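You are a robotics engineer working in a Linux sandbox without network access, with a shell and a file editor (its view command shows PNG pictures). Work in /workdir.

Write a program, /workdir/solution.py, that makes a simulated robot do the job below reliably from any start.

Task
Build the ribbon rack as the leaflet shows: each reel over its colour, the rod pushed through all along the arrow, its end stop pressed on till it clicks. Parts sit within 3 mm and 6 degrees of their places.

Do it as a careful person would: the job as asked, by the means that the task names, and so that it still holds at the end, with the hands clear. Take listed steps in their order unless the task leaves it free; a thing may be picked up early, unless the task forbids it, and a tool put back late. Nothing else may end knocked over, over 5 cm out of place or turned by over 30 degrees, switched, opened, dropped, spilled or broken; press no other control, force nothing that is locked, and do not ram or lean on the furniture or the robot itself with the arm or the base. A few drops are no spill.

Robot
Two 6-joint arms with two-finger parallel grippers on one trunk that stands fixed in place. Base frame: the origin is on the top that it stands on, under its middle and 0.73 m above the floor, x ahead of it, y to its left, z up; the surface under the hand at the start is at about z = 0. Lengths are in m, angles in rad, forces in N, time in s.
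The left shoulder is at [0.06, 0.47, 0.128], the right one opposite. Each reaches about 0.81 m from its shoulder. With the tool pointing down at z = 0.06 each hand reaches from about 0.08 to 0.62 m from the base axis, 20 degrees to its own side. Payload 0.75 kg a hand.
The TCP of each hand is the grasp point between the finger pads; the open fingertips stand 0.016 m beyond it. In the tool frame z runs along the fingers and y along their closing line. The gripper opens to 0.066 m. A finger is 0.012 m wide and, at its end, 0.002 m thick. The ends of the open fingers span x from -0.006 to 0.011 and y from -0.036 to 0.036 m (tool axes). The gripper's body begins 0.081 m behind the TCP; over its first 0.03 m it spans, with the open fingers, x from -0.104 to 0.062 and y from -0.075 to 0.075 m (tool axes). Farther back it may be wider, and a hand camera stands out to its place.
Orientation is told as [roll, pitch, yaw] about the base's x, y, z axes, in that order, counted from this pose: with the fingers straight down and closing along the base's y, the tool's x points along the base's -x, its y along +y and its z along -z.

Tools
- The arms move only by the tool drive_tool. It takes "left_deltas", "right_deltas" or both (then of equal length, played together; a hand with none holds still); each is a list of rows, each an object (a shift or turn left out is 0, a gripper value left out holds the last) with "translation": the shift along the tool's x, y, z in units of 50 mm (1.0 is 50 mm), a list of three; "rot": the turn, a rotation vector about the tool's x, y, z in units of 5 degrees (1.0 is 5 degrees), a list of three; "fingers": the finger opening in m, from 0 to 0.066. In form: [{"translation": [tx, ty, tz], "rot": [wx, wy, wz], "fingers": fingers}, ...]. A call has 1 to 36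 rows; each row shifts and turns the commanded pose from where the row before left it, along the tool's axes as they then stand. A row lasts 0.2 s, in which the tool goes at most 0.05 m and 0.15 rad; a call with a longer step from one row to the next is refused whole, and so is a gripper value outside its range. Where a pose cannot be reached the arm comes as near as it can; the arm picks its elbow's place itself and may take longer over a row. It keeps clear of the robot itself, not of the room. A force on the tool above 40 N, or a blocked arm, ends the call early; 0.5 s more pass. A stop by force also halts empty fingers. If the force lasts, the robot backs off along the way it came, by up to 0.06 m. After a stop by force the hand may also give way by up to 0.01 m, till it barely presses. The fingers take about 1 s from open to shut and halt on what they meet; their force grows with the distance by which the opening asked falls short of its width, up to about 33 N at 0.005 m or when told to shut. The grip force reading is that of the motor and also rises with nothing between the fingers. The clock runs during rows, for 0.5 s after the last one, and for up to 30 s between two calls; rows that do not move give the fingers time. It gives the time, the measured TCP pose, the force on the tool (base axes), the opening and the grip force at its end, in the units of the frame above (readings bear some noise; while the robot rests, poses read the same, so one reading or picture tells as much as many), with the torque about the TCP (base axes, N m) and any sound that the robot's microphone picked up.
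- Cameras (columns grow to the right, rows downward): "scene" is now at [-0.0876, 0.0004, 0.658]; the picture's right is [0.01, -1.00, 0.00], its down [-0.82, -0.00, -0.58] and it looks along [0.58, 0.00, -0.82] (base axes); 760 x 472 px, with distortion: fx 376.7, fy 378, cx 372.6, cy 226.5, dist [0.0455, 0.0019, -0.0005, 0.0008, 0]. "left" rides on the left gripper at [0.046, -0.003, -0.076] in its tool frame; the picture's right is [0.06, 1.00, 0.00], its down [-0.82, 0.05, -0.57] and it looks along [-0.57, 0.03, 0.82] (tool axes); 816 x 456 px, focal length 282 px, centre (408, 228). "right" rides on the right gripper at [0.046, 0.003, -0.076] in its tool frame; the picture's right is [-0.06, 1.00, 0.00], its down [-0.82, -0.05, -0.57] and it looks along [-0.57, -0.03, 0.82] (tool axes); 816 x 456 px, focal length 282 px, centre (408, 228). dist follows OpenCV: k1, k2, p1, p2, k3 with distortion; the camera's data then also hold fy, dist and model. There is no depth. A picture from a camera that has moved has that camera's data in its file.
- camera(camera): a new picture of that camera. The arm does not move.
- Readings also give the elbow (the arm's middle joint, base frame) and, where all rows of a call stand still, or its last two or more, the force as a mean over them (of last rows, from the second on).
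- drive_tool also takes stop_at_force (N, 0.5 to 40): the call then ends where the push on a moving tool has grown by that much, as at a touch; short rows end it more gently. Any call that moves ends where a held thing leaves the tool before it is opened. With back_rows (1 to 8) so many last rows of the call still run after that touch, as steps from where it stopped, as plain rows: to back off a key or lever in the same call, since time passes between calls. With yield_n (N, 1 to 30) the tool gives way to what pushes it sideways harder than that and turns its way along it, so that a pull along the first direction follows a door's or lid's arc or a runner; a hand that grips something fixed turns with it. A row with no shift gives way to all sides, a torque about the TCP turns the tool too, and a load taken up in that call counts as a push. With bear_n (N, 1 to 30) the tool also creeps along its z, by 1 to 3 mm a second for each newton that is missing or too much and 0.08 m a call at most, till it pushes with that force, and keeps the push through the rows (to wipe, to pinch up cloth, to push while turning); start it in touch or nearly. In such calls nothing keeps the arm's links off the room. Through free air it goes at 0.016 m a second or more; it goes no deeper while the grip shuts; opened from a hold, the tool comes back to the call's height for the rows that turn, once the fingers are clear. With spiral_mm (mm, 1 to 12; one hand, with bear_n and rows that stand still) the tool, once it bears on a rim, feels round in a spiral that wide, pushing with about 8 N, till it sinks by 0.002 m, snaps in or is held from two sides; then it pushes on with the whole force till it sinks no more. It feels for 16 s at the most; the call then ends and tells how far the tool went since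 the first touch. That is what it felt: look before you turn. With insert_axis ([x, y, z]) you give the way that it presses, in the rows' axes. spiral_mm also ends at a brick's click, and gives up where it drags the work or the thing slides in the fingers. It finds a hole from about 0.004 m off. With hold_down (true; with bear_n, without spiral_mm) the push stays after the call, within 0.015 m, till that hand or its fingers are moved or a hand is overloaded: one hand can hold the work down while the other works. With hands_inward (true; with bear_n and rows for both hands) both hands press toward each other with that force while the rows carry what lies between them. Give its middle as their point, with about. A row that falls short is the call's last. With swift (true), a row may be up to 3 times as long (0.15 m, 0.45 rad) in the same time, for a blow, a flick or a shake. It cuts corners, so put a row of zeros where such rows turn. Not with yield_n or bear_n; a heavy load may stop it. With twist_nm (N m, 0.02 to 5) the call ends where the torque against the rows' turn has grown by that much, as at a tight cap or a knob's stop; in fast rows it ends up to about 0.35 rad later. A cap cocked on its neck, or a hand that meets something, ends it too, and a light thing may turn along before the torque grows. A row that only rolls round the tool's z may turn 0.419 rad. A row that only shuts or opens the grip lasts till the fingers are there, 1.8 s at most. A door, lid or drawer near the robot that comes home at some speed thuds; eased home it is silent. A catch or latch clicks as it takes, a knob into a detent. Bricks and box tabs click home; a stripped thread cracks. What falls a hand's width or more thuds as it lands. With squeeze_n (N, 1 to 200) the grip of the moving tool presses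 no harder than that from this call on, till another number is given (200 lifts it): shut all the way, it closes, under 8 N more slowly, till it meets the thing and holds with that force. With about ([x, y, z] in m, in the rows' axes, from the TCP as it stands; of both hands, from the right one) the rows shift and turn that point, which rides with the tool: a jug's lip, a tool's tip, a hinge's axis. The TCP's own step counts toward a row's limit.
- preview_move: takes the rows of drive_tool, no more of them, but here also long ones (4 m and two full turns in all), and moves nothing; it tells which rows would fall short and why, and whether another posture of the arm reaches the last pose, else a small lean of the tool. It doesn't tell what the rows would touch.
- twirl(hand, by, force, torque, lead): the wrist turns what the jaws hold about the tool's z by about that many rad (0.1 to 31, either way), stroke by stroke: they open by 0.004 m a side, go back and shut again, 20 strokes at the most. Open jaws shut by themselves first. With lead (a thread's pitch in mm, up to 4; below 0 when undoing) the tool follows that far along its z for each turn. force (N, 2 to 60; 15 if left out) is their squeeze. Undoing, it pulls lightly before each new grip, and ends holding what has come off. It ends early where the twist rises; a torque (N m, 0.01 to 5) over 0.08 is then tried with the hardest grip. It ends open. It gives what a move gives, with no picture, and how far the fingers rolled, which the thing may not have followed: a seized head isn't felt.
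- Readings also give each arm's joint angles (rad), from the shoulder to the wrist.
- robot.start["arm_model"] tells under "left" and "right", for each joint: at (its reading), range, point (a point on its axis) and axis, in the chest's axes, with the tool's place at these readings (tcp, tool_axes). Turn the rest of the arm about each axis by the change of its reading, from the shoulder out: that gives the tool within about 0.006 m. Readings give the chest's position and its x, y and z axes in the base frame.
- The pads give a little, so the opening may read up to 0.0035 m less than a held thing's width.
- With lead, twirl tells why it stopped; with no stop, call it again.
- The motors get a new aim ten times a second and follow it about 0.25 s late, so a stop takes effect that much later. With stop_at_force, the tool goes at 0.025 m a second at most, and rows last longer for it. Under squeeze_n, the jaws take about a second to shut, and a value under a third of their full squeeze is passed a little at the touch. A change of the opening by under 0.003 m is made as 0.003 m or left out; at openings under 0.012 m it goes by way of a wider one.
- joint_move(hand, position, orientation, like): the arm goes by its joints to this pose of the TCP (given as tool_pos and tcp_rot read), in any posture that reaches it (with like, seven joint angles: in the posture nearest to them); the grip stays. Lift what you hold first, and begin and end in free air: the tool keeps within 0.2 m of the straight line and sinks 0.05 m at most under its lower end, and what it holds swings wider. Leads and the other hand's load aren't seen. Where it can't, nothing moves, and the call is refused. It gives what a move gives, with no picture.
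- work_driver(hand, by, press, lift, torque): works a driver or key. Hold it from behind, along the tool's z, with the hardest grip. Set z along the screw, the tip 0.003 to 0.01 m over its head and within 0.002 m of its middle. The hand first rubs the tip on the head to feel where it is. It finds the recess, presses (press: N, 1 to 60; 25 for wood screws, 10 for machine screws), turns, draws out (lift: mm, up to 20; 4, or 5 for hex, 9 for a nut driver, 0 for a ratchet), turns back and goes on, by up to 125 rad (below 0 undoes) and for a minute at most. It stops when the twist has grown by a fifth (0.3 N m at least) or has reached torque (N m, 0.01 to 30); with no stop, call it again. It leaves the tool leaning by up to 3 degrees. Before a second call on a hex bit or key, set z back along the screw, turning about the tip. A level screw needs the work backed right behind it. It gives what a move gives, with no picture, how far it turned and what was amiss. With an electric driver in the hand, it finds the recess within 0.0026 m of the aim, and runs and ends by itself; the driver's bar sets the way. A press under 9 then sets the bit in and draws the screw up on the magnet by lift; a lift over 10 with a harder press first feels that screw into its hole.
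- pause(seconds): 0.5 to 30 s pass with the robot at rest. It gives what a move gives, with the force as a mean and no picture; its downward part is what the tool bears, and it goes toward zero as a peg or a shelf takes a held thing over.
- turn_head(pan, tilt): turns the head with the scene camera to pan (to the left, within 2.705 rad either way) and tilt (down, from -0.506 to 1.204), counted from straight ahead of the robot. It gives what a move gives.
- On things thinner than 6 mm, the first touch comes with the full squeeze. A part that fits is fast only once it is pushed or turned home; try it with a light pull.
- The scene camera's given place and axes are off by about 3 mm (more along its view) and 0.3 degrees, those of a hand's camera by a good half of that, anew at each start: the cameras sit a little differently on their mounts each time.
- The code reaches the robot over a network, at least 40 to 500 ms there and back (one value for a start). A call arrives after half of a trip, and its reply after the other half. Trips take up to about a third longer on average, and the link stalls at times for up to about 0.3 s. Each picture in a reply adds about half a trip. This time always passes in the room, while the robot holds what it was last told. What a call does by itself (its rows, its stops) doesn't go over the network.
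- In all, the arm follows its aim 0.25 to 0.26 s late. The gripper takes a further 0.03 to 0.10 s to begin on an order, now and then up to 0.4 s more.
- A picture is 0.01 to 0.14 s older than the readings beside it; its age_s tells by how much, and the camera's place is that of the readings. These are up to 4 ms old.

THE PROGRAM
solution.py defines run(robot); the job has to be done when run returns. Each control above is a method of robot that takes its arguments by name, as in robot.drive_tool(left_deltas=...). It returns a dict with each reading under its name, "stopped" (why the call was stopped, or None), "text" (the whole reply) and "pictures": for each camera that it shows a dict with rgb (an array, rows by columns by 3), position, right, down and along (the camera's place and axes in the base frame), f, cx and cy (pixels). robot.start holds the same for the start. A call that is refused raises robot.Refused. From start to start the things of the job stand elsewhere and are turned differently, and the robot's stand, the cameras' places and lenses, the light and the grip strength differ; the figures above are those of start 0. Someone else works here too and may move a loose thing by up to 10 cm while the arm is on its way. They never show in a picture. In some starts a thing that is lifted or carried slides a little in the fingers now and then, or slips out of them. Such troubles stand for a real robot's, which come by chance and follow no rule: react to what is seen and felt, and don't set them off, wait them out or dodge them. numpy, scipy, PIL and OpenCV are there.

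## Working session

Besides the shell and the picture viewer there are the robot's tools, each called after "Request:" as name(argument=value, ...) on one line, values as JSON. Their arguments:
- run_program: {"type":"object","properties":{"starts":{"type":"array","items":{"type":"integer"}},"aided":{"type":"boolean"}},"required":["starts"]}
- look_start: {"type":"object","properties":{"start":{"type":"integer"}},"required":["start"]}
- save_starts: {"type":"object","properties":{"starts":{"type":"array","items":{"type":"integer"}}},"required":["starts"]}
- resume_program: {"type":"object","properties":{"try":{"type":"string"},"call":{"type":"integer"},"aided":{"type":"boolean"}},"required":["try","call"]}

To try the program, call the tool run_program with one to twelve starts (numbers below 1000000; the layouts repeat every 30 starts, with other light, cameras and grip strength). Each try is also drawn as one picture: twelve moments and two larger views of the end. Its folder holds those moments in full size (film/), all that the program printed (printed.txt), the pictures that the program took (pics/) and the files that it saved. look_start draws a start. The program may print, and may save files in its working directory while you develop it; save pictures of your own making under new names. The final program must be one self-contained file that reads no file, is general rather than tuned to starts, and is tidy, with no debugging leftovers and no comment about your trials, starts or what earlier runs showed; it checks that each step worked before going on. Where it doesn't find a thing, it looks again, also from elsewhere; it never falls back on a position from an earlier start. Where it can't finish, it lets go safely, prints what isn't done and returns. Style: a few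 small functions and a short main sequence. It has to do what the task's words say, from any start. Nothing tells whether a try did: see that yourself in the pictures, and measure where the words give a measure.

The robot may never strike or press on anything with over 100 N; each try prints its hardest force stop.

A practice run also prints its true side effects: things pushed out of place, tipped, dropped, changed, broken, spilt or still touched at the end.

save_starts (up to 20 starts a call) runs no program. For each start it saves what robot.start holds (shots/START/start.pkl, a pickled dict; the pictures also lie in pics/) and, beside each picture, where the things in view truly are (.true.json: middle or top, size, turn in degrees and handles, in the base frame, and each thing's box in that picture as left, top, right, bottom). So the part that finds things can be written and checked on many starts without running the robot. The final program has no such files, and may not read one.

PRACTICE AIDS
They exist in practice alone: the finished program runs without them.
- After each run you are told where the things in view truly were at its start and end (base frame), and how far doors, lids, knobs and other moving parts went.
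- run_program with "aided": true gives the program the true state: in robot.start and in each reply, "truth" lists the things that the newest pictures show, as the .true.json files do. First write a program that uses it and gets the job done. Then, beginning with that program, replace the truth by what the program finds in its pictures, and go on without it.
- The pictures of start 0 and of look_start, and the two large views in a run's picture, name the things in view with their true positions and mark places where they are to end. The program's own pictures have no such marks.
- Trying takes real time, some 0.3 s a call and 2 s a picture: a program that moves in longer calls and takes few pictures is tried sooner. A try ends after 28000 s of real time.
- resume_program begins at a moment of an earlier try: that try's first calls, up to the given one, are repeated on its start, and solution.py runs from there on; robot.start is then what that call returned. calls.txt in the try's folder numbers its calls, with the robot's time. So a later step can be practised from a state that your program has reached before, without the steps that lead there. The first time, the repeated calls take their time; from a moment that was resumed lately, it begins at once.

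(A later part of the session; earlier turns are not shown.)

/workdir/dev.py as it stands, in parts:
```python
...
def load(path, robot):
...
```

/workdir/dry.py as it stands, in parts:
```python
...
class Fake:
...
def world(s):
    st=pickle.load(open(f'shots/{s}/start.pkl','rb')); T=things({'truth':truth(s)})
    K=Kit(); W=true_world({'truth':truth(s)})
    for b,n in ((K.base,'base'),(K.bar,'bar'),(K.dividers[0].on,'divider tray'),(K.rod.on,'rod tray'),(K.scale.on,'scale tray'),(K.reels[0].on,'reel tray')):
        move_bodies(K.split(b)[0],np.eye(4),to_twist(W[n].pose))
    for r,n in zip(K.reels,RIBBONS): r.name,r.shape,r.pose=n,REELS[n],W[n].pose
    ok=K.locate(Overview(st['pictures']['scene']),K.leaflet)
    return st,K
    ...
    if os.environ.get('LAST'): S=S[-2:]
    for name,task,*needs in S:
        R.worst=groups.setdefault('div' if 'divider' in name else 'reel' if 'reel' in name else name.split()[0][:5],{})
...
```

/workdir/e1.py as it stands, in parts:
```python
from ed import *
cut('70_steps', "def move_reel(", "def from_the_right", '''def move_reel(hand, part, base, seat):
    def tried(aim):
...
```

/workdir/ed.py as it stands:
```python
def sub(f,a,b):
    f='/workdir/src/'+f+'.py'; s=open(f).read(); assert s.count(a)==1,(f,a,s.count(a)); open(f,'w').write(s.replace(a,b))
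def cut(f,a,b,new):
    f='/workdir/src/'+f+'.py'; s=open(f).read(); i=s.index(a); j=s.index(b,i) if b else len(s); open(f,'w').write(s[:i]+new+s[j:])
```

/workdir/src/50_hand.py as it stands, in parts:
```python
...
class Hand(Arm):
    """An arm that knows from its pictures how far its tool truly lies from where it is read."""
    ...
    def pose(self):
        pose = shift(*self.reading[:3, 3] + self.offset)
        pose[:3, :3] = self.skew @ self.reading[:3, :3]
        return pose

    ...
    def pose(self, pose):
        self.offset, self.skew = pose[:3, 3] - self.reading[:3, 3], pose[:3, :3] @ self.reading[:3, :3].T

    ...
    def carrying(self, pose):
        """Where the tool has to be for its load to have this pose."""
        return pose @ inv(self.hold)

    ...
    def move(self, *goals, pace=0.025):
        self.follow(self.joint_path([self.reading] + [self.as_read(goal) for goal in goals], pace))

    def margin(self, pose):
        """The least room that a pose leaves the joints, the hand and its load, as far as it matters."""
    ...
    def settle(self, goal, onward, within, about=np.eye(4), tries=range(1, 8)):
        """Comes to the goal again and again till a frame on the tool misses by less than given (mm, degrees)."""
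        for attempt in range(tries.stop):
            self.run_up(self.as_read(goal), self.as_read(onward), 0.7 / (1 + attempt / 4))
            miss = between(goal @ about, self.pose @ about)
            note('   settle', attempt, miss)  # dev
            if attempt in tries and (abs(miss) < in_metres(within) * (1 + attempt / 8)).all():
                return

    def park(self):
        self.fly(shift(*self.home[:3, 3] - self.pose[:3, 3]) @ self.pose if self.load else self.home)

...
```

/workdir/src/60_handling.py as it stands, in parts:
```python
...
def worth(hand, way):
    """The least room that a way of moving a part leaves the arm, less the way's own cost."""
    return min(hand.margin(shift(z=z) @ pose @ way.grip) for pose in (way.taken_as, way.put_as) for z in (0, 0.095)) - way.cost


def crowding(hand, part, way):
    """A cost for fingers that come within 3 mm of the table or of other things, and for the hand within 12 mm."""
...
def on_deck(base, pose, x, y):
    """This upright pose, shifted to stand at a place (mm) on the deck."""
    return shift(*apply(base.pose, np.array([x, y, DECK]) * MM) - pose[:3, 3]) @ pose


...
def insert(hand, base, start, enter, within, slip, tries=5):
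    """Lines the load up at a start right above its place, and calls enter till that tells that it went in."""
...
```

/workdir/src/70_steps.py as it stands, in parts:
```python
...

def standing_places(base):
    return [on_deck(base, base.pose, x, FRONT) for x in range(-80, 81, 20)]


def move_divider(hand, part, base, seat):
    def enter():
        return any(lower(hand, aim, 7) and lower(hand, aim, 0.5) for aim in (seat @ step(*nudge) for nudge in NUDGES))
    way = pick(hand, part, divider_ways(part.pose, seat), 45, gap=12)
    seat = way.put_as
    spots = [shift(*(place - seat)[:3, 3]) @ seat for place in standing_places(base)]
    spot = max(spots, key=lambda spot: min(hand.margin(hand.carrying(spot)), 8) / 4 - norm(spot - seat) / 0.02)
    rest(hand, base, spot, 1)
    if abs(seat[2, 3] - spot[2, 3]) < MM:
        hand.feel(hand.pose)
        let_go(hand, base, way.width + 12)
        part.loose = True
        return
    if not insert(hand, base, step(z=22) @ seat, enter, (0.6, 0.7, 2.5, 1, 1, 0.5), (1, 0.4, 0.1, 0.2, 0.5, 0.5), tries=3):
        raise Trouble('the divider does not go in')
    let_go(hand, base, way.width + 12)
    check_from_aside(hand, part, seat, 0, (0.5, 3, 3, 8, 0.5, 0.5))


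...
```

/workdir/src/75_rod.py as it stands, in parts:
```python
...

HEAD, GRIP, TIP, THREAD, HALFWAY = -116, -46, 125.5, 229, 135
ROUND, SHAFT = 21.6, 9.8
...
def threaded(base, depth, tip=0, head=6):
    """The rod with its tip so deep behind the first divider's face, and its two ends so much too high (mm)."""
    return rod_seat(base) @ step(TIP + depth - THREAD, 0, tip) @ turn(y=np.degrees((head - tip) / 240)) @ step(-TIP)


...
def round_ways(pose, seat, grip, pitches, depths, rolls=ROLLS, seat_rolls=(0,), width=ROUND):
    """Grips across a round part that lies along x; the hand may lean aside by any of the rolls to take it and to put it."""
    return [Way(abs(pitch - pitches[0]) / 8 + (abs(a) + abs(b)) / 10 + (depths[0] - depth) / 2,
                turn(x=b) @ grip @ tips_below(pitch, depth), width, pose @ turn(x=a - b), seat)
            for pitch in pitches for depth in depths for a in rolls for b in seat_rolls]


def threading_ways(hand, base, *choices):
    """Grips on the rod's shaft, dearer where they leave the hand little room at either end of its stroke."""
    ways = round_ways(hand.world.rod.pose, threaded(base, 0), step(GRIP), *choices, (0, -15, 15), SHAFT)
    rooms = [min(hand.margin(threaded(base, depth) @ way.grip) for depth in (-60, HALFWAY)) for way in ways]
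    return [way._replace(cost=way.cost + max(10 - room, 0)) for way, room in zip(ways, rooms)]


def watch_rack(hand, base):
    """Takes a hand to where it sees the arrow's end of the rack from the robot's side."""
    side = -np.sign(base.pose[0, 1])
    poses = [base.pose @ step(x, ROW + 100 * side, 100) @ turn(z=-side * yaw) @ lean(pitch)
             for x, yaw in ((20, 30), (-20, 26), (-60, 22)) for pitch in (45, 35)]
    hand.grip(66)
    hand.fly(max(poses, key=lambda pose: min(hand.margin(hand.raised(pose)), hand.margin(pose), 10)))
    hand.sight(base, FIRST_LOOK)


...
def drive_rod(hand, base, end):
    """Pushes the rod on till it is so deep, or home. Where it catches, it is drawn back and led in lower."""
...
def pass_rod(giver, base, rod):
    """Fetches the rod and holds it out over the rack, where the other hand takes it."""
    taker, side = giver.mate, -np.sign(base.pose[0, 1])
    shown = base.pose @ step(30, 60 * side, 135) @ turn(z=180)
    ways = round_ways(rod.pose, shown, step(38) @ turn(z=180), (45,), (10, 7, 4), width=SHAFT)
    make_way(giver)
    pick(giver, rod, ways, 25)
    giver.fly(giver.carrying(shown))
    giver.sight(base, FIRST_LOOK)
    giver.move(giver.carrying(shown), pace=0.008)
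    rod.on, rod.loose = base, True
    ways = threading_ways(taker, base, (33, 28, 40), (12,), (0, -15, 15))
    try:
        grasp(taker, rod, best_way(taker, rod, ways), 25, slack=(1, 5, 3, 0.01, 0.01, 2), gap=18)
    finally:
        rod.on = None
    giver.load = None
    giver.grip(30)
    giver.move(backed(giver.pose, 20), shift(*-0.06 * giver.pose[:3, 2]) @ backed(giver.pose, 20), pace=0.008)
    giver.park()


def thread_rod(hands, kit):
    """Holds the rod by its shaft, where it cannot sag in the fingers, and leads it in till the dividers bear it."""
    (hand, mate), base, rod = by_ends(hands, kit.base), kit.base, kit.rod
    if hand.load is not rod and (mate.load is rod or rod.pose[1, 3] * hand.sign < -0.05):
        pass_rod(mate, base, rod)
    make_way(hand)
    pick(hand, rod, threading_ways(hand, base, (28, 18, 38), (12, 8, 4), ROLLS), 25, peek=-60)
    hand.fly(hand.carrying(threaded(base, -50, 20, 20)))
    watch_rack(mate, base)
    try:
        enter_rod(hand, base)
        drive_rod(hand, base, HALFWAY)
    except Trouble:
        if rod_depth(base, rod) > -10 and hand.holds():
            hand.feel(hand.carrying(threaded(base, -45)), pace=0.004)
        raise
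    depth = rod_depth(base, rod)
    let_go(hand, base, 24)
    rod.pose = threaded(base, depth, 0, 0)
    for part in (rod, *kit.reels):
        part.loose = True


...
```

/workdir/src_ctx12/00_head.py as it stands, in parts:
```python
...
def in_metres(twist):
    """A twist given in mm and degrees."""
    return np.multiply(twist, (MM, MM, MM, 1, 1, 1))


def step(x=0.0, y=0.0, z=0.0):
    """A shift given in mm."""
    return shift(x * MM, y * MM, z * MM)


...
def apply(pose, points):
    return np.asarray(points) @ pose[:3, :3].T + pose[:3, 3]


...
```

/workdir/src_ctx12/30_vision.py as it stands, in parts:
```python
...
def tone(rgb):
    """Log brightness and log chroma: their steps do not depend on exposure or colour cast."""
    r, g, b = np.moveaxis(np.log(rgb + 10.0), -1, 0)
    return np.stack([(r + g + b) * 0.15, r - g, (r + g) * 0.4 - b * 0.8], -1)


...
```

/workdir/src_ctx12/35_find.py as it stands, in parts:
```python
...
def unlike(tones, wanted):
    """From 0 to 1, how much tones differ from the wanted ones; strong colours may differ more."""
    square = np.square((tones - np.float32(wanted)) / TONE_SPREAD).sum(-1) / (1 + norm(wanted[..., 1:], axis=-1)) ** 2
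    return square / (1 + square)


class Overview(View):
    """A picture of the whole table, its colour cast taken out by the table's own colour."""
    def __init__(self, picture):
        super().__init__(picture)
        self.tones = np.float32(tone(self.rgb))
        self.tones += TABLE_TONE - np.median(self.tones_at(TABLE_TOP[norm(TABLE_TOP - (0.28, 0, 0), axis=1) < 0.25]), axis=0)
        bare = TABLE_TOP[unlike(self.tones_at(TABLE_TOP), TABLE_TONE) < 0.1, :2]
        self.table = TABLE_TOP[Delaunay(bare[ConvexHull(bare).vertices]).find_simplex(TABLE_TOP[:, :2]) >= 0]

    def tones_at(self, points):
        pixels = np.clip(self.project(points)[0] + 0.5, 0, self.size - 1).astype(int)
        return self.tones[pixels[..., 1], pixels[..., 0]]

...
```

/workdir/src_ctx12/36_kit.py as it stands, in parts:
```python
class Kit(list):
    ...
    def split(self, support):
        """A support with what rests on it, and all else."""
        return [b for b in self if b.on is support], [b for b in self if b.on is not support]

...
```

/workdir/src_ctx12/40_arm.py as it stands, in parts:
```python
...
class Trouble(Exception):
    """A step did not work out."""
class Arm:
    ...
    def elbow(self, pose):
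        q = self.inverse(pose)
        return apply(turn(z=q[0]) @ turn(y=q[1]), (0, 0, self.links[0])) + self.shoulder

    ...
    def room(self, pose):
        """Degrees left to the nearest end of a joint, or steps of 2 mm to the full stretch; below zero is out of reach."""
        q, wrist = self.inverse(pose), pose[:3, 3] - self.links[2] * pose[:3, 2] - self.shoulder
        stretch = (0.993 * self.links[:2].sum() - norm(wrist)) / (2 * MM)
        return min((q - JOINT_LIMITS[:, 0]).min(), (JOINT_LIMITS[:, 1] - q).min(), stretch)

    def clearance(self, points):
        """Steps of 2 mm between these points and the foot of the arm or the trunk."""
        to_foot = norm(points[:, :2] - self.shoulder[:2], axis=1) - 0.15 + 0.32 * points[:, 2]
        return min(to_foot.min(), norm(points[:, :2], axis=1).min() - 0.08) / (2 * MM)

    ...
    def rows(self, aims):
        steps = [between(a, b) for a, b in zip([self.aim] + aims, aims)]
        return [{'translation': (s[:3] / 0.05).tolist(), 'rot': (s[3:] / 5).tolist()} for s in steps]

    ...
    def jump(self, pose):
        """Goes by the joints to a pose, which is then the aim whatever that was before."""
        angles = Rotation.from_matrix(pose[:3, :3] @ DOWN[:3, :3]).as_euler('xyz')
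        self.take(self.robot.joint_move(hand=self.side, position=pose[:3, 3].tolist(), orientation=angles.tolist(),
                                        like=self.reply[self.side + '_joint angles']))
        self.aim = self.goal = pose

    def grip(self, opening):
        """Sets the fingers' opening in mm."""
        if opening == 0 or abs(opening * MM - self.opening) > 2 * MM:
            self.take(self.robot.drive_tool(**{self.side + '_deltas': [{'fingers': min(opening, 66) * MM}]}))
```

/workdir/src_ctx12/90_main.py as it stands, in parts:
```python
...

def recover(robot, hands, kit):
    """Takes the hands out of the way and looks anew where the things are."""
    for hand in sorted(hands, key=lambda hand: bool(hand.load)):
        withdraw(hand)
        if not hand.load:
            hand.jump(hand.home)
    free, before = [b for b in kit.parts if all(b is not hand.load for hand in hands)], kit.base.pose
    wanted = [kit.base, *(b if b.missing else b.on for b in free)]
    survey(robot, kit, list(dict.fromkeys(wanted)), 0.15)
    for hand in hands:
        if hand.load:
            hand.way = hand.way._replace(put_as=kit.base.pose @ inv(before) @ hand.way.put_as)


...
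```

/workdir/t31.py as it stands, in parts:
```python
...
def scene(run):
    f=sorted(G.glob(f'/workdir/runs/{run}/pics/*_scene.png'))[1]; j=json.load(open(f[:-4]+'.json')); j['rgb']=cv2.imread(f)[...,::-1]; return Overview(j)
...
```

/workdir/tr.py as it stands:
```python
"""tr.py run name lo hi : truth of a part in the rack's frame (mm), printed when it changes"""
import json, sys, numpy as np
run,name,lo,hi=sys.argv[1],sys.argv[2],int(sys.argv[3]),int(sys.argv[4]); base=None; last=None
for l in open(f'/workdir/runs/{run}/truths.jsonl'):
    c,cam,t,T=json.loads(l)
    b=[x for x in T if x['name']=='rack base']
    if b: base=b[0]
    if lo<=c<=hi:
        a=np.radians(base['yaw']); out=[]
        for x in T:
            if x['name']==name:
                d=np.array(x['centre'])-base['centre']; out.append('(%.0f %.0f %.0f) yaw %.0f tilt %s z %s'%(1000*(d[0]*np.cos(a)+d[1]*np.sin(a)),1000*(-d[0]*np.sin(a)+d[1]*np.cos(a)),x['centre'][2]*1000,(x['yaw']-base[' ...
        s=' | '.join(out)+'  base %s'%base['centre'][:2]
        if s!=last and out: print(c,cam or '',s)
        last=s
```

```bash
cd /workdir; python3 - <<'E'
import cv2,numpy as np,glob
a=cv2.imread(sorted(glob.glob('runs/065_start54/pics/*scene*.png'))[-4]); print(sorted(glob.glob('runs/065_start54/pics/*scene*.png')))
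b=cv2.resize(cv2.imread('runs/065_start49/d027_resting.jpg'),(760,425)); c=cv2.resize(cv2.imread('runs/065_start49/d028_above.jpg'),(760,425))
d=cv2.resize(cv2.imread('runs/065_start49/d000_scene.jpg'),(760,472))
cv2.imwrite('v/a.png',np.vstack([np.hstack([a,d]),np.hstack([b,c])]))
E
python3 tr.py 065_start49 'rack base' 254 300 | cut -c1-100; python3 tr.py 065_start49 'divider' 272 279 | cut -c1-140
```

```text
['runs/065_start54/pics/000_scene.png', 'runs/065_start54/pics/005_scene.png', 'runs/065_start54/pics/008_scene.png', 'runs/065_start54/pics/011_scene.png', 'runs/065_start54/pics/014_scene.png', 'runs/065_start54/pics/023_scene.png']
254 left (-0 0 21) yaw 0 tilt 0 z [0.0, 0.042]  base [0.394, -0.017]
277  (-0 0 21) yaw 0 tilt 0 z [0.0, 0.042]  base [0.416, -0.013]
279  (-0 0 21) yaw 0 tilt 0 z [0.0, 0.042]  base [0.435, -0.009]
281  (-0 0 24) yaw 0 tilt 3 z [0.0, 0.048]  base [0.436, -0.009]
282  (-0 0 21) yaw 0 tilt 0 z [0.0, 0.042]  base [0.436, -0.009]
283  (-0 0 24) yaw 0 tilt 3 z [0.0, 0.048]  base [0.437, -0.009]
284  (-0 0 21) yaw 0 tilt 0 z [0.0, 0.042]  base [0.437, -0.01]
285  (-0 0 21) yaw 0 tilt 0 z [0.0, 0.043]  base [0.438, -0.007]
286  (-0 0 21) yaw 0 tilt 0 z [0.0, 0.042]  base [0.438, -0.007]
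287  (-0 0 25) yaw 0 tilt 4 z [0.0, 0.05]  base [0.44, -0.008]
288  (-0 0 21) yaw 0 tilt 0 z [0.0, 0.042]  base [0.439, -0.008]
289  (-0 0 22) yaw 0 tilt 1 z [0.0, 0.044]  base [0.439, -0.007]
290  (-0 0 21) yaw 0 tilt 0 z [0.0, 0.042]  base [0.439, -0.007]
291  (-0 0 26) yaw 0 tilt 6 z [0.0, 0.053]  base [0.441, -0.008]
292  (-0 0 21) yaw 0 tilt 0 z [0.0, 0.042]  base [0.44, -0.007]
293  (-0 0 22) yaw 0 tilt 1 z [0.0, 0.043]  base [0.44, -0.006]
294  (-0 0 21) yaw 0 tilt 0 z [0.0, 0.042]  base [0.441, -0.006]
295  (-0 0 21) yaw 0 tilt 0 z [0.0, 0.042]  base [0.443, -0.008]
272  (-78 -30 76) yaw 178 tilt 3 z [0.044, 0.107] | (-61 18 41) yaw -180 tilt 0 z [0.01, 0.071] | (-20 18 41) yaw -180 tilt 0 z [0.01, 0.071
274  (-77 -33 53) yaw 179 tilt 0 z [0.022, 0.083] | (-59 19 41) yaw -180 tilt 3 z [0.01, 0.071] | (-20 19 41) yaw -180 tilt 0 z [0.01, 0.071
276  (-76 -32 62) yaw 179 tilt 1 z [0.032, 0.093] | (-61 19 41) yaw -180 tilt 0 z [0.01, 0.071] | (-20 19 41) yaw -180 tilt 0 z [0.01, 0.071
277  (-76 -27 68) yaw -174 tilt 1 z [0.038, 0.099] | (-61 19 42) yaw -180 tilt 5 z [0.01, 0.074] | (-20 17 41) yaw -180 tilt 0 z [0.01, 0.07
278 left (-76 -26 68) yaw -174 tilt 1 z [0.038, 0.099] | (-62 20 42) yaw -180 tilt 5 z [0.01, 0.074] | (-20 18 41) yaw -180 tilt 0 z [0.01, 
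279  (-76 -26 68) yaw -174 tilt 0 z [0.038, 0.099] | (-61 20 42) yaw -180 tilt 5 z [0.01, 0.074] | (-20 18 41) yaw -180 tilt 0 z [0.01, 0.07
```

View /workdir/v/a.png

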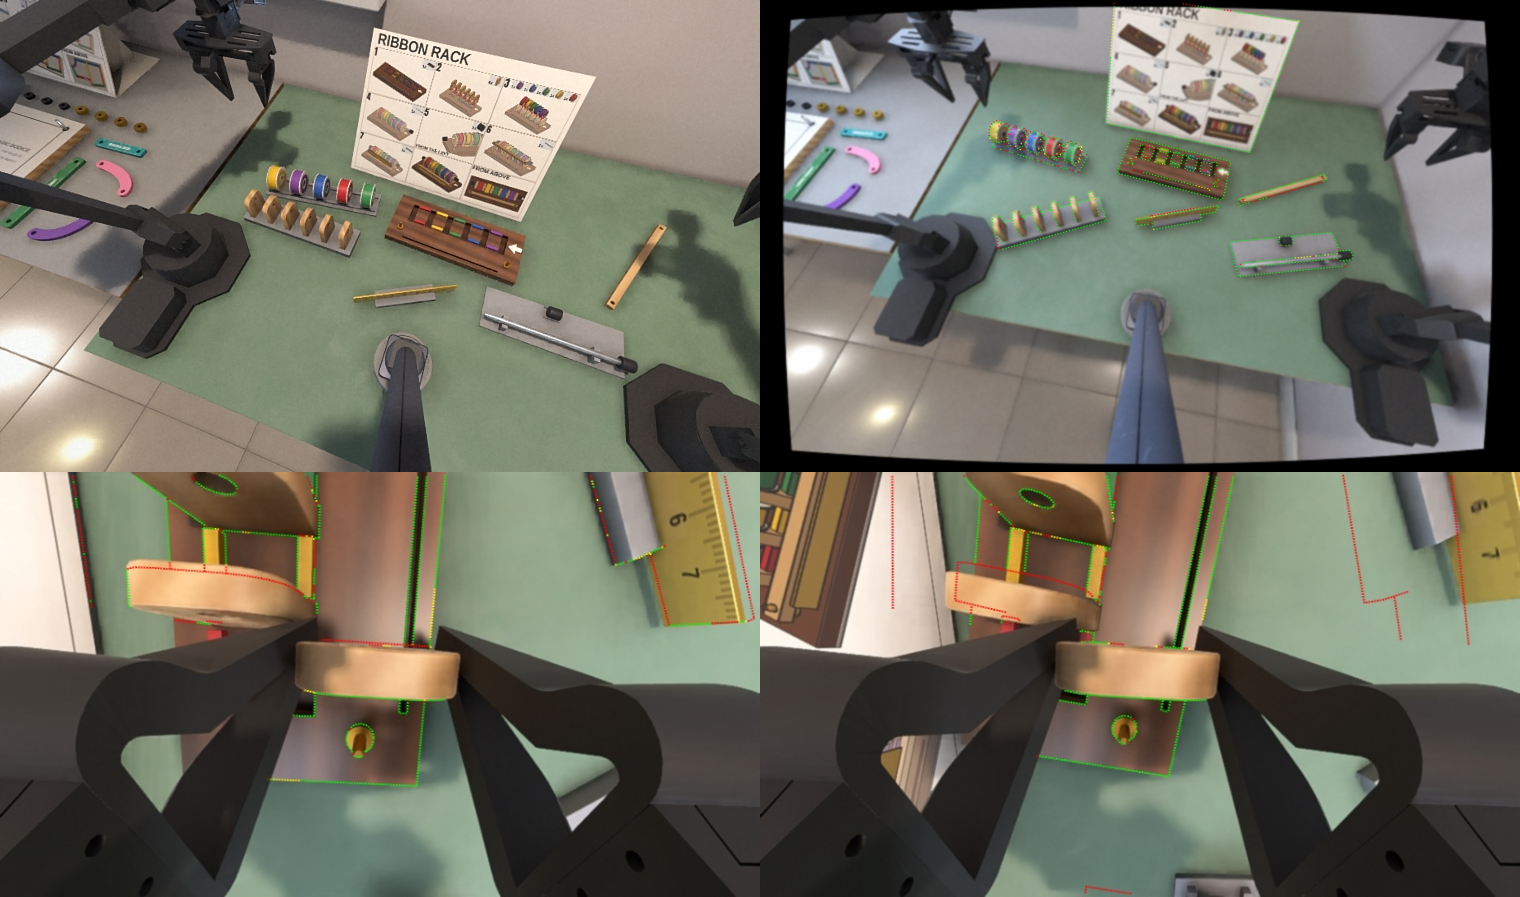

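```bash
cd /workdir; python3 tq.py 065_start53 scale | awk '/SAVED scale after/{f=1} /trouble2/{f=0} f' | cut -c1-150 | head -24; awk '/SAVED scale after/{f=1} /trouble1/{f=0} f' runs/065_start53/log.txt | grep "measure\|sight\|hold\|\[d" | head -12 | cut -c1-120; python3 - <<'E'
import pickle,glob,re,numpy as np
from scipy.spatial.transform import Rotation as R
O=[];M=[]
for d in sorted(glob.glob('runs/06[15]_*')):
    if d.endswith(('49','54')): continue
    S=pickle.load(open(d+'/sights.pkl','rb'))
    o=[np.linalg.norm((p-r)[:3,3])*1000 for _,_,r,p,_ in S]; a=[np.degrees(R.from_matrix(p[:3,:3]@r[:3,:3].T).magnitude()) for _,_,r,p,_ in S]
    m=[np.linalg.norm([float(x) for x in k.split()[:3]]) for k in re.findall(r'settle [2-9] \[(.*?)\]',open(d+'/log.txt').read())]
    print(d[-3:],'off %.0f/%.0f ang %.1f settle %.1f'%(np.median(o),max(o),max(a),max(m)),end=' | ')
E
```

```text
SAVED scale after call 731 time 1358.50
 WAY left 16.00 0.00 2.74 3 [-75.0, 52.0, 54.0, -2.0, 70.0, 22.0] [-62.0, 46.0, 64.0, -3.0, 66.0, 33.0] 
  DOWN -7 [-2.9 2.1 -1.1 0.2 0.1 -0.2] [-0.2  0.7 17. ] 757    T(-2 -42 37) yaw -1 tilt 2
  THEN resting [-2.4 1.5 -0.0 -0.3 0.0 -0.7] 758    T(-2 -42 37) yaw -1 tilt 2
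 START scale 0 [-0.7 -0.6 -0.6 -0.1 0.2 -0.1] 775    T(-1 -47 46) yaw 0 tilt 1
  DOWN 6.50 [0.8 0.2 11.6 -0.1 0.0 -0.1] [ 2.3 -3.4 10.4] 776    T(1 -47 37) yaw 0 tilt 0
   STOPPED 777 stopped in row 3 (left hand): it sank and bears again, or is held from two sides; the commanded pose is now the measured one 
  SPIRAL [-1.6  2.3 -6.3] stopped in row 3 (left hand): it sank and bears again, or is held from two sides; the commanded pose is now the measured one
  DOWN -1 [0.7 -0.8 7.8 -0.5 -0.0 0.1] [-11.4  21.2   0.5] 778    T(1 -48 33) yaw 0 tilt 1
  DOWN -1 [0.6 0.6 7.2 -0.6 0.1 0.4] [-10.5  21.5   1. ] 779    T(0 -47 33) yaw 0 tilt 1
  DOWN -1 [5.6 0.7 7.5 -0.7 -0.3 0.2] [  7.8 -13.7  -4.8] 780    T(0 -47 33) yaw 0 tilt 1
  DOWN -1 [0.1 1.6 8.0 -0.5 -0.1 0.8] [-10.4  21.9   1.9] 781    T(2 -48 33) yaw 0 tilt 1
  DOWN -1 [8.4 1.4 10.8 -0.3 -1.1 0.5] [  7.6 -12.9  -4.4] 782    T(-1 -48 36) yaw 0 tilt 1
  DOWN -1 [7.0 1.9 9.8 -0.1 -1.0 0.4] [-7.1 11.8 -1.9] 783    T(10 -48 36) yaw 0 tilt 1
  DOWN -1 [11.5 1.4 11.3 -0.4 -1.3 0.2] [  7.9 -16.   -4.4] 784    T(-1 -48 37) yaw 0 tilt 1
 START scale 1 [0.7 -0.6 1.4 0.2 -0.1 -0.1] 799    T(-4 -47 49) yaw 0 tilt 1
  DOWN 6.50 [1.8 -1.3 8.5 -0.1 -0.4 0.1] [0.1 0.7 3.4] 800    T(-2 -48 35) yaw 0 tilt 1
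  DOWN -1 [2.8 -0.6 4.3 0.0 -0.7 0.2] [ 1.6 -1.5 13.3] 801    T(-1 -48 31) yaw 0 tilt 3
  DOWN -1 [2.1 -0.6 4.4 -0.3 -0.1 0.1] [-8.1 15.   4.9] 802    T(1 -48 31) yaw 0 tilt 3
  DOWN -1 [5.6 -0.9 4.7 0.2 -1.0 -0.1] [  7.4 -14.6  -0.4] 803    T(-0 -48 31) yaw 0 tilt 2
  DOWN -1 [2.4 1.1 4.3 0.1 0.0 0.4] [-11.3  21.2   1.2] 804    T(1 -47 31) yaw 0 tilt 1
  DOWN -1 [9.4 -0.2 5.8 0.6 -1.6 -0.2] [  8.8 -18.3  -3.7] 805    T(-1 -49 33) yaw 0 tilt 1
  DOWN -1 [1.8 2.7 4.2 0.1 -0.3 0.5] [-11.4  22.    2.2] 806    T(1 -48 31) yaw 0 tilt 0
  DOWN -1 [10.8 -1.6 7.4 0.5 -1.9 -0.6] [  9.3 -21.3  -3.1] 807    T(-2 -48 34) yaw 0 tilt 3
  sight left scale holder 0.61 271 [0.8 -3.4 2.6 1.1 1.2 1.0]
  sight left scale holder 0.60 300 [-0.2 0.0 0.5 -0.1 -0.0 -0.1]
  measure left scale 0.93 127 [-0.0 -0.1 -0.0 -0.2 0.1 0.0]
  [d064_pick call 741]
  hold 2.60 [5.0 0.0 6.9 0.0 -0.7 0.0]
  sight left base 0.68 524 [-2.4 -2.5 1.2 -2.7 -0.9 -0.1]
  measure left scale 0.70 189 [0.0 0.3 0.0 -0.5 0.0 0.0]
  sight left base 0.67 521 [0.8 1.1 0.1 -0.1 -0.1 -0.3]
  measure left scale 0.66 194 [-0.2 0.1 0.0 -0.6 0.0 -0.1]
  [d065_resting call 758]
  sight left base 0.66 457 [-0.3 1.9 -0.8 2.8 0.4 -0.3]
  measure left scale 0.86 188 [-0.0 -0.1 -0.0 -0.1 0.0 0.0]
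100 off 5/15 ang 5.5 settle 2.6 | 101 off 10/14 ang 9.0 settle 3.5 | 103 off 8/15 ang 7.9 settle 1.5 | 106 off 8/15 ang 4.8 settle 4.6 | 107 off 5/15 ang 4.5 settle 2.8 | t99 off 7/14 ang 4.5 settle 2.8 | t48 off 13/21 ang 7.7 settle 8.5 | t50 off 11/16 ang 4.4 settle 6.6 | t51 off 7/11 ang 9.4 settle 3.8 | t52 off 9/11 ang 4.3 settle 4.6 | t53 off 4/12 ang 7.9 settle 9.6 | t55 off 10/17 ang 4.6 settle 4.2 | t56 off 7/17 ang 4.8 settle 2.7 | t57 off 8/15 ang 6.1 settle 4.3 | t58 off 6/17 ang 6.6 settle 2.2 | t59 off 9/14 ang 5.1 settle 2.5 | 
```

```bash
cd /workdir; awk '/SAVED scale after/{f=1} /DOWN -7/{if(f) exit} f' runs/065_start53/log.txt | cut -c1-140 | sed -n '6,24p'; grep -h "  hold 2\.[0-9]0" runs/06[15]_*/log.txt | cut -c8-40 | tr '\n' ' '; echo; grep -h -B1 "  hold 2\.[0-9]0" runs/06[15]_*/log.txt | grep "at part" | cut -c10-45 | tr '\n' ' '; python3 tr.py 065_start53 'brass inch scale' 740 757 | cut -c1-80
```

```text
  measure left scale 0.93 127 [-0.0 -0.1 -0.0 -0.2 0.1 0.0]
  [d064_pick call 741]
     back [-0.16, -0.47, 2.38, 0.36, -1.2, -0.29]
     forth [-0.53, -0.83, 2.74, 0.56, -1.92, 0.22] [[-0.14, -0.18, 0.37, 0.56, -0.47, 0.23], [-0.13, -0.68, 0.71, -0.19, 0.02, 0.23]]
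   settle 0 [4.3 -4.7 6.2 -0.5 0.2 0.8]
     back [-0.06, -0.01, 1.93, -0.17, -1.32, 0.27]
     forth [0.04, -0.17, 1.93, -0.2, -1.02, 0.59] [[-0.11, -0.18, 0.71, 0.35, -0.8, 0.38], [-0.16, -0.79, 1.05, -0.19, -0.31, 0.56]]
   settle 1 [5.5 -2.1 8.0 0.4 0.6 0.3]
     back [0.12, -0.86, 1.43, 0.86, -0.89, -0.06]
     forth [-0.08, -0.37, 2.11, 0.21, -1.04, 0.05] [[-0.15, -0.46, 0.99, 0.45, -1.08, 0.35], [-0.1, -0.96, 1.33, 0.09, -0.59, 0.59]]
   settle 2 [6.0 -2.2 7.1 -0.0 0.7 0.0]
     back [-0.04, -0.71, 1.32, 0.49, -0.75, 0.01]
     forth [0.05, -0.21, 1.6, -0.16, -0.69, 0.16] [[-0.13, -0.7, 1.23, 0.38, -1.32, 0.36], [-0.12, -1.04, 1.57, 0.28, -0.83, 0.65]]
   settle 3 [4.9 -1.8 6.0 0.3 0.6 -0.1]
  at part [-4.7 -2.0 -5.7 -0.4 0.6 0.1]
  hold 2.60 [5.0 0.0 6.9 0.0 -0.7 0.0]
  sight left base 0.68 524 [-2.4 -2.5 1.2 -2.7 -0.9 -0.1]
  measure left scale 0.70 189 [0.0 0.3 0.0 -0.5 0.0 0.0]
2.40 [-0.4 0.0 -0.7 0.0 0.2 0.0] 2.50 [0.1 0.0 0.1 0.0 -0.1 0.0] 2.50 [0.9 0.0 1.6 0.0 -0.3 0.0] 2.30 [-1.0 0.0 0.2 0.0 -0.1 0.0] 2.30 [-0.4 0.0 0.3 0.0 -0.2 0.0] 2.50 [-0.2 0.0 0.4 0.0 0.1 0.0] 2.50 [-0.1 0.0 1.1 0.0 -0.0 0.0] 2.50 [0.4 0.0 2.1 0.0 -0.2 0.0] 2.30 [-0.9 0.0 1.6 0.0 -0.2 0.0] 2.30 [-0.8 0.0 1.8 0.0 -0.0 0.0] 2.40 [-0.3 0.0 -0.3 0.0 0.1 0.0] 2.30 [-1.0 0.0 1.2 0.0 0.1 0.0] 2.60 [5.0 0.0 6.9 0.0 -0.7 0.0] 2.30 [-1.0 0.0 -0.5 0.0 0.2 0.0] 2.40 [-0.1 0.0 2.0 0.0 0.0 0.0] 2.60 [-1.8 0.0 0.5 0.0 0.0 0.0] 2.50 [0.5 0.0 1.3 0.0 -0.4 0.0] 
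 [0.7 -1.1 1.1 0.0 -0.1 0.1]  [0.1 2.5 0.2 0.2 0.1 0.1]  [-0.7 1.0 -0.6 0.1 0.2 -0.2]  [1.1 -0.4 0.0 0.1 0.1 -0.2]  [0.7 0.4 0.7 0.1 0.1 0.2]  [0.2 3.0 -0.1 0.5 -0.1 -0.3]  [0.3 -0.2 0.7 -0.0 0.3 -0.2]  [0.1 1.9 -0.2 0.0 -0.0 0.0]  [0.9 1.5 -1.4 0.3 0.2 0.5]  [0.7 0.4 -1.2 -0.2 0.0 -0.1]  [0.7 -0.2 0.8 -0.2 -0.1 0.1]  [0.0 0.9 0.7 -0.2 -0.0 -0.2]  [-4.7 -2.0 -5.7 -0.4 0.6 0.1]  [1.1 -0.8 0.7 -0.2 -0.1 0.1]  [0.3 -0.4 -1.0 0.1 -0.1 0.1]  [2.0 0.4 0.2 -0.1 -0.0 0.2]  [0.1 -0.7 -0.6 0.2 0.3 -0.1] 740  (74 -137 19) yaw -2 tilt 0 z [0.004, 0.034]  base [0.343, 0.009]
752  (74 -139 19) yaw -2 tilt 1 z [0.004, 0.034]  base [0.343, 0.009]
753  (69 -140 26) yaw -2 tilt 2 z [0.01, 0.041]  base [0.343, 0.009]
754  (65 -140 114) yaw -1 tilt 2 z [0.098, 0.13]  base [0.343, 0.009]
755  (-8 -43 58) yaw 0 tilt 2 z [0.042, 0.075]  base [0.343, 0.009]
756 left (-7 -43 58) yaw 0 tilt 2 z [0.042, 0.074]  base [0.343, 0.009]
757  (-2 -42 37) yaw -1 tilt 2 z [0.022, 0.052]  base [0.343, 0.009]
```

```bash
cd /workdir; grep -n "STOPPED\|SAVED" runs/065_start53/log.txt | cut -c1-90 | tail -22 | head -14; python3 - <<'E'
import pickle,numpy as np
np.set_printoptions(precision=1,suppress=True,linewidth=160)
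L=pickle.load(open('runs/065_start53/log.pkl','rb'))
last=None
for e in L:
    if e['side']=='left' and 1000<e['t']<1440 and (last is None or e['t']-last>22): print('%.0f'%e['t'], e['q'].round(), e['q']-e['aim']); last=e['t']
E
```

```text
109:SAVED divider 3 after call 92 time 221.80
148:SAVED divider 4 after call 129 time 300.40
190:SAVED divider 5 after call 168 time 379.90
235:SAVED divider 6 after call 209 time 462.00
277:SAVED purple reel after call 248 time 546.20
354:SAVED blue reel after call 315 time 662.50
416:SAVED green reel after call 364 time 753.20
475:SAVED yellow reel after call 411 time 830.70
537:SAVED red reel after call 459 time 920.80
584:SAVED threading the rod after call 497 time 979.90
653:SAVED pushing the rod home after call 567 time 1092.60
689:SAVED end stop after call 611 time 1151.70
762:SAVED guide bar after call 696 time 1292.40
801:SAVED scale after call 731 time 1358.50
1022 [-69.  25.  94.   7.  25. -16.] [-0.  -0.8  2.1  0.5 -0.9 -0.3]
1094 [-67.  25.  92.   3.  27. -11.] [ 0.1 -0.8  1.6 -0.  -0.3  0.7]
1152 [-12.  -6.  91.  -3.  98. -17.] [ 0.8  0.3  0.9  0.1 -1.   1.5]
1212 [-54.  30.  87. -32.  42.  55.] [ 0.5 -0.1  0.8  0.2 -0.   1.1]
1238 [-27.  18.  95. -34.  59.  77.] [ 0.3  0.3  0.4  0.2 -0.2  1.3]
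1262 [-32.  24.  98. -38.  48.  80.] [0.4 0.3 0.2 0.8 0.1 0.7]
1284 [-35.  23.  93. -36.  50.  73.] [ 0.7  1.3  1.4 -0.2 -0.2  1.5]
1383 [-74.  47.  53.  -4.  74.  18.] [-0.  -0.8  2.5  0.5 -1.1  0.3]
1406 [-73.  51.  56.  -6.  70.  19.] [-0.2  1.6  2.6  0.6 -1.5  0.5]
1430 [-61.  44.  65.  -5.  68.  29.] [ 0.1 -0.1  1.9  0.8 -1.2  0.4]
```

```bash
cd /workdir; python3 - <<'E'
import pickle,numpy as np,glob
np.set_printoptions(precision=1,suppress=True,linewidth=200)
for d in sorted(glob.glob('runs/065_*')):
  try: L=pickle.load(open(d+'/log.pkl','rb'))
  except Exception: continue
  out=[]
  for side in ('left','right'):
    S=[e for e in L if e['side']==side and abs(e['q'][0])>52 and e['n']>=5]
    if len(S)<20: continue
    for part in np.array_split(np.arange(len(S)),4):
        out.append('%s%4.0f %s'%(side[0],S[part[0]]['t'],np.median([(S[i]['q']-S[i]['aim'])[[1,2,4]] for i in part],0)))
  print(d[-2:],*out)
E
```

```text
48 l  47 [0.1 0.6 0.2] l 448 [ 0.1  1.2 -0.2] l 775 [-0.   1.9 -0.5] l1048 [ 0.1  2.1 -0.8] r  91 [0.5 0.1 0.2] r 342 [ 0.7 -0.2  0.1] r 842 [ 0.6 -0.  -0.1] r1346 [ 0.9 -0.5  0.2]
49 l  75 [0.3 0.5 0.2] l 331 [0.4 0.4 0.1] l 410 [0.1 0.5 0.1] l 448 [ 0.  -0.2  0.5] r 102 [0.3 0.4 0. ] r 131 [ 0.3  0.8 -0.4] r 224 [ 0.1  0.7 -0.3] r 249 [ 0.2  0.9 -0.4]
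50 l  50 [ 0.7 -0.1  0.3] l 472 [ 0.8 -0.1  0.6] l 744 [ 1.  -0.6  0.8] l1066 [ 1.3 -0.8  0.4] r 104 [0.1 0.5 0.1] r 267 [0.1 0.7 0.1] r1198 [-0.3  1.5 -0.2] r1462 [ 0.3  2.5 -1. ]
51 l  75 [0.6 0.1 0.4] l 561 [ 0.9 -0.2  0.4] l 800 [ 1.1 -0.2  0.4] l1044 [ 0.9 -0.2  0.3] r 103 [0.4 0.1 0.1] r 378 [ 0.8 -0.   0.2] r 871 [ 0.8  0.7 -0.5] r1510 [0.3 0.1 0.1]
52 l  76 [0.7 0.  0.2] l 575 [ 0.8  0.1 -0. ] l 723 [ 1.1  0.1 -0.3] l1090 [ 1.6 -0.8  0.1] r 106 [ 0.1  0.8 -0.2] r 372 [ 0.4  0.9 -0.2] r 784 [ 0.5  0.4 -0.2] r1032 [0.3 0.2 0.4]
53 l 158 [ 0.3  0.6 -0. ] l 729 [-0.3  2.3 -1.2] l1431 [-0.4  0.2 -0.2] l1777 [-0.1  0.  -0.1] r  51 [0.3 0.4 0.1] r 110 [0.3 0.3 0.3] r 641 [0.3 0.3 0.5] r1325 [0.6 0.5 0.2]
55 l  47 [-0.1  0.2  0.2] l 374 [-0.   0.8 -0. ] l 591 [-0.4  1.6 -0.4] l 936 [0.3 0.4 0.2] r  91 [0.4 0.2 0.1] r 312 [0.4 0.1 0.1] r 768 [0.5 0.  0.4] r1430 [-0.3  0.   0.2]
56 l 144 [0.3 0.8 0. ] l 483 [0.1 0.5 0.2] l 620 [-0.1  1.   0.1] l 936 [0.  0.8 0.2] r  46 [0.4 0.3 0. ] r 191 [0.5 0.1 0.1] r 648 [ 0.8 -0.3  0. ] r 875 [ 0.7 -0.4  0.2]
57 l  71 [ 0.9 -0.2  0.3] l 505 [ 0.9 -0.4  0.3] l 798 [ 1.3 -1.2  0.8] l1095 [ 1.8 -1.6  1.4] r  98 [0.6 0.2 0.1] r 243 [ 1.  -0.2  0.2] r 746 [ 1.2 -0.7  0.6] r1253 [ 1.5 -2.   1.2]
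58 l  46 [0.1 0.2 0.3] l 433 [0.  0.5 0.1] l 612 [-0.   0.5 -0. ] l 950 [-0.2  1.  -0.4] r  88 [0.2 0.3 0.2] r 328 [0.4 0.3 0.3] r 772 [0.1 0.4 0.3] r1374 [-0.  -0.1 -0.1]
59 l 128 [0.3 0.  0.2] l 450 [ 0.7  0.2 -0.1] l 597 [ 0.7  0.6 -0.5] l 912 [ 0.8  0.3 -0.2] r  49 [0.5 0.3 0.1] r 194 [0.3 0.4 0.1] r 332 [0.3 0.3 0.3] r 736 [0.2 0.4 0.1]
```

```bash
cd /workdir; python3 - <<'E'
from ed import *
sub('90_main','''                recover(robot, hands, kit)
            return task''','''                recover(robot, hands, kit)
            for hand in hands:
                hand.jump(hand.aim)
            return task''')
sub('90_main','''        if not hand.load:
            hand.jump(hand.home)
    free,''','''        if not hand.load:
            hand.jump(hand.home)
        if norm(hand.offset) > 15 * MM:
            hand.pose = hand.reading
    free,''')
sub('40_arm','"""Goes by the joints to a pose, which is then the aim whatever that was before."""','"""Goes by the joints to a pose. That is then the exact aim, free of the errors that add up over many rows."""')
sub('35_find','''        self.tones += TABLE_TONE - np.median(self.tones_at(TABLE_TOP[norm(TABLE_TOP - (0.28, 0, 0), axis=1) < 0.25]), axis=0)
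''','''        near = self.tones_at(TABLE_TOP[norm((TABLE_TOP - (0.2, 0, 0)) / (0.25, 0.5, 1), axis=1) < 1][::11])
        alike = unlike(near[:, None], near) < 0.1
        self.tones += TABLE_TONE - np.median(near[alike[alike.sum(1).argmax()]], axis=0)
''')
sub('50_hand','''            if attempt in tries and (abs(miss) < in_metres(within) * (1 + attempt / 8)).all():
                return
''','''            if attempt in tries and (abs(miss) < in_metres(within) * (1 + attempt / 8)).all():
                return
            if attempt > 1 and norm(miss[:3]) > 9 * MM:
                raise Trouble(f'the {self.side} hand is held up')
''')
sub('70_steps','''def standing_places(base):
    return [on_deck(base, base.pose, x, FRONT) for x in range(-80, 81, 20)]''','''def standing_places(base, y=FRONT):
    return [on_deck(base, base.pose, x, y) for x in range(-80, 81, 20)]''')
sub('70_steps','for place in standing_places(base)]','for place in standing_places(base, FRONT - 0.4 * (way.width - 12))]')
sub('70_steps','''        return
    if not insert(hand, base, step(z=22)''','''        return
    hand.move(step(z=34) @ hand.pose, hand.carrying(step(z=46) @ seat), pace=0.008)
    if not insert(hand, base, step(z=22)''')
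sub('75_rod','HEAD, GRIP, TIP, THREAD, HALFWAY = -116, -46, 125.5, 229, 135','HEAD, TIP, THREAD, HALFWAY = -116, 125.5, 229, 135')
cut('75_rod','def threading_ways','def watch_rack','''def stroke(grip):
    """How deep (mm) a hand with this grip can lead the rod."""
    return min(HALFWAY, TIP - grip[0, 3] / MM - 23)


def threading_ways(hand, base, places, *choices):
    """Grips on the rod's shaft, dearer where they shorten the stroke or leave the hand little room at either end of it."""
    ways = [way for x in places for way in round_ways(hand.world.rod.pose, threaded(base, 0), step(x), *choices, (0, -15, 15), SHAFT)]
    rooms = [min(hand.margin(threaded(base, depth) @ way.grip) for depth in (-60, stroke(way.grip))) for way in ways]
    return [way._replace(cost=way.cost + max(10 - room, 0) + (way.grip[0, 3] / MM - places[0]) / 6) for way, room in zip(ways, rooms)]


''')
sub('75_rod','threading_ways(taker, base, (33, 28, 40)','threading_ways(taker, base, (-46,), (33, 28, 40)')
sub('75_rod','threading_ways(hand, base, (28, 18, 38), (12, 8, 4), ROLLS), 25, peek=-60)','threading_ways(hand, base, (-46, -32, -18), (28, 18, 38), (12, 8, 4), ROLLS), 25, peek=-60)')
sub('75_rod','drive_rod(hand, base, HALFWAY)','drive_rod(hand, base, stroke(inv(hand.hold)))')
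E
cat > t52.py <<'E'
from dev import *
import t31
for p in sorted(glob.glob('shots/*/start.pkl'))[:40]+['065_start54','065_start49','065_start53']:
    v=Overview(pickle.load(open(p,'rb'))['pictures']['scene']) if 'shots' in p else t31.scene(p)
    old=np.median(v.tones_at(TABLE_TOP[norm(TABLE_TOP - (0.28, 0, 0), axis=1) < 0.25]), axis=0)-TABLE_TONE
    print(p.split('/')[-2] if 'shots' in p else p,'%.2f %.2f'%(norm(old/TONE_SPREAD),(unlike(v.tones_at(TABLE_TOP),TABLE_TONE)<.2).mean()),end=' | ')
E
python3 t52.py; sed -i 's/    for name,task,\*needs in S:/    if os.environ.get("ROD"): S=S[11:13]\n    for name,task,*needs in S:/' dry.py; for s in 29 14 6 9 12 17 1 3; do ROD=1 V=1 python3 dry.py $s | grep -v FLY | cut -c1-150 | head -2; done
```

```text
0 0.10 0.47 | 1 0.11 0.48 | 10 0.10 0.50 | 11 0.11 0.51 | 12 0.13 0.56 | 13 0.19 0.56 | 14 0.13 0.45 | 15 0.12 0.49 | 16 0.10 0.49 | 17 0.25 0.46 | 18 0.17 0.50 | 19 0.08 0.50 | 2 0.19 0.48 | 20 0.22 0.50 | 21 0.74 0.22 | 22 0.08 0.53 | 23 0.13 0.48 | 24 1.06 0.43 | 25 0.14 0.58 | 26 0.08 0.52 | 27 0.14 0.47 | 28 0.10 0.50 | 29 0.16 0.48 | 3 0.12 0.54 | 4 0.16 0.53 | 5 0.10 0.53 | 6 0.22 0.53 | 7 0.15 0.54 | 8 0.07 0.52 | 9 0.08 0.51 | 065_start54 1.09 0.45 | 065_start49 0.13 0.55 | 065_start53 0.21 0.48 | 29 leaf 0.47 -0.10 -91 wall -0.65 0.55 rows 384 | threa:self=2() | fly 0 5s
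 WAY right -4.1 5.5 0.0 9.8 [-4.0, 17.0, 130.0, 16.0, 77.0, -97.0] [13.0, 16.0, 107.0, 20.0, 55.0, -90.0]
14 leaf 0.42 -0.12 -91 wall -0.64 0.55 rows 575 | threa:mate=30() | fly 0 5s
 WAY right 14.5 1.5 1.4 9.8 [61.0, 22.0, 123.0, -16.0, 80.0, 146.0] [51.0, 10.0, 110.0, 54.0, 45.0, -89.0]
6 leaf 0.45 -0.02 -87 wall -0.65 0.55 rows 376 | threa:free=18() | fly 0 6s
 WAY right 11.9 4.1 0.0 9.8 [-15.0, 24.0, 122.0, 17.0, 82.0, -105.0] [9.0, 6.0, 123.0, 35.0, 49.0, -97.0]
9 leaf 0.52 -0.03 -91 wall -0.65 0.55 rows 366 |  | fly 0 5s
 WAY right 7.7 5.5 0.0 9.8 [-4.0, 20.0, 125.0, 16.0, 79.0, -96.0] [17.0, 8.0, 117.0, 20.0, 48.0, -73.0]
12 leaf 0.51 -0.10 -92 wall -0.65 0.55 rows 540 | threa:room=3(r q[49, 17, 69, 10, 120, 68] z263),body=11(r scale lean47 z37),mate=36() | fly 0 3s
 WAY right 11.5 4.5 2.6 9.8 [60.0, 29.0, 108.0, -10.0, 89.0, 150.0] [42.0, 22.0, 92.0, 51.0, 52.0, -87.0]
17 leaf 0.49 -0.13 -91 wall -0.66 0.53 rows 387 |  | fly 0 6s
 WAY right 14.6 1.4 0.0 9.8 [-4.0, 12.0, 127.0, 18.0, 69.0, -127.0] [8.0, 23.0, 101.0, 31.0, 60.0, -106.0]
1 leaf 0.51 0.01 -88 wall -0.65 0.55 rows 386 |  | fly 0 4s
 WAY right 14.6 1.4 0.0 9.8 [-12.0, 13.0, 125.0, 20.0, 69.0, -125.0] [9.0, 25.0, 98.0, 31.0, 60.0, -104.0]
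3 leaf 0.53 -0.05 -90 wall -0.66 0.55 rows 392 |  | fly 0 5s
 WAY right 13.1 2.9 0.0 9.8 [-13.0, 16.0, 128.0, 30.0, 70.0, -101.0] [24.0, -8.0, 137.0, 30.0, 34.0, -61.0]
```

```bash
cd /workdir; cat > t52.py <<'E'
from dev import *
import t31
for d in sorted(glob.glob('runs/06[15]_*')+glob.glob('runs/05[48]_*')):
    try: v=t31.scene(d[5:])
    except Exception as e: continue
    print(d[-3:],'%.2f'%((unlike(v.tones_at(TABLE_TOP),TABLE_TONE)<.2).mean()),end=' | ')
v=Overview(pickle.load(open('shots/21/start.pkl','rb'))['pictures']['scene'])
print(v.tones[0,0]-tone(v.rgb[0,0]))
E
python3 t52.py; cat > t53.py <<'E'
from dry import *
st,K=world(29); R=Fake(st); hands=[Hand(R,side,K) for side in ('left','right')]; h=hands[1]
ways=threading_ways(h,K.base,(-46,-32,-18,-4),(28,18,38),(12,8,4),ROLLS)
for x in (-46,-32,-18,-4):
  W=[w for w in ways if abs(w.grip[0,3]/MM-x)<6.9]
  for w in sorted(W,key=lambda w: crowding(h,K.rod,w)-worth(h,w))[:3]:
    p=w.taken_as@w.grip
    print(x,'worth %.1f cost %.1f crowd %.1f room %.1f clear %.1f foot %.1f elbow %.1f put %.1f'%(worth(h,w),w.cost,crowding(h,K.rod,w),h.room(p),h.clearance(apply(p,HAND_CORNERS)),(norm(p[:2,3]-h.shoulder[:2])-.13)/.002,(ELBOW_ROOM-h.sign*(h.elbow(p)-h.shoulder)[1])/.002,h.margin(w.put_as@w.grip)),p[:3,2].round(2))
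E
python3 t53.py
```

```text
t64 0.53 | t66 0.46 | t72 0.55 | t74 0.48 | t64 0.53 | t66 0.46 | t67 0.60 | t68 0.58 | 100 0.50 | 101 0.59 | 103 0.56 | 106 0.53 | 107 0.59 | t99 0.59 | t48 0.59 | t49 0.55 | t50 0.59 | t51 0.40 | t52 0.60 | t53 0.48 | t54 0.45 | t55 0.58 | t56 0.56 | t57 0.53 | t58 0.56 | t59 0.53 | [-0.087 -0.001  0.038]
-46 worth -4.1 cost 5.5 crowd 0.0 room 33.1 clear 1.8 foot 1.4 elbow 44.3 put 16.0 [-0.64  0.31 -0.71]
-46 worth -4.8 cost 7.3 crowd 0.0 room 33.8 clear 3.6 foot 2.5 elbow 44.2 put 16.0 [-0.64  0.31 -0.71]
-46 worth -5.1 cost 7.4 crowd 0.0 room 33.4 clear 2.3 foot 3.2 elbow 37.3 put 16.0 [-0.59  0.47 -0.66]
-32 worth -5.3 cost 7.8 crowd 0.0 room 33.0 clear 2.5 foot 4.0 elbow 46.7 put 16.0 [-0.64  0.31 -0.71]
-32 worth -5.4 cost 9.6 crowd 0.0 room 33.7 clear 4.2 foot 5.0 elbow 46.5 put 16.0 [-0.64  0.31 -0.71]
-32 worth -5.5 cost 11.4 crowd 0.0 room 34.3 clear 5.9 foot 5.9 elbow 46.3 put 16.0 [-0.64  0.31 -0.71]
-18 worth -6.1 cost 10.2 crowd 0.0 room 33.0 clear 4.0 foot 7.2 elbow 49.2 put 16.0 [-0.64  0.31 -0.71]
-18 worth -6.3 cost 12.0 crowd 0.0 room 33.7 clear 5.6 foot 8.0 elbow 48.9 put 16.0 [-0.64  0.31 -0.71]
-18 worth -6.5 cost 13.7 crowd 0.0 room 34.3 clear 7.2 foot 8.9 elbow 48.7 put 16.0 [-0.64  0.31 -0.71]
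-4 worth -6.2 cost 12.5 crowd 0.0 room 33.2 clear 6.3 foot 10.9 elbow 51.6 put 16.0 [-0.64  0.31 -0.71]
-4 worth -6.5 cost 14.3 crowd 0.0 room 33.9 clear 7.8 foot 11.6 elbow 51.3 put 16.0 [-0.64  0.31 -0.71]
-4 worth -6.8 cost 16.1 crowd 0.0 room 34.5 clear 9.3 foot 12.4 elbow 51.0 put 16.0 [-0.64  0.31 -0.71]
```

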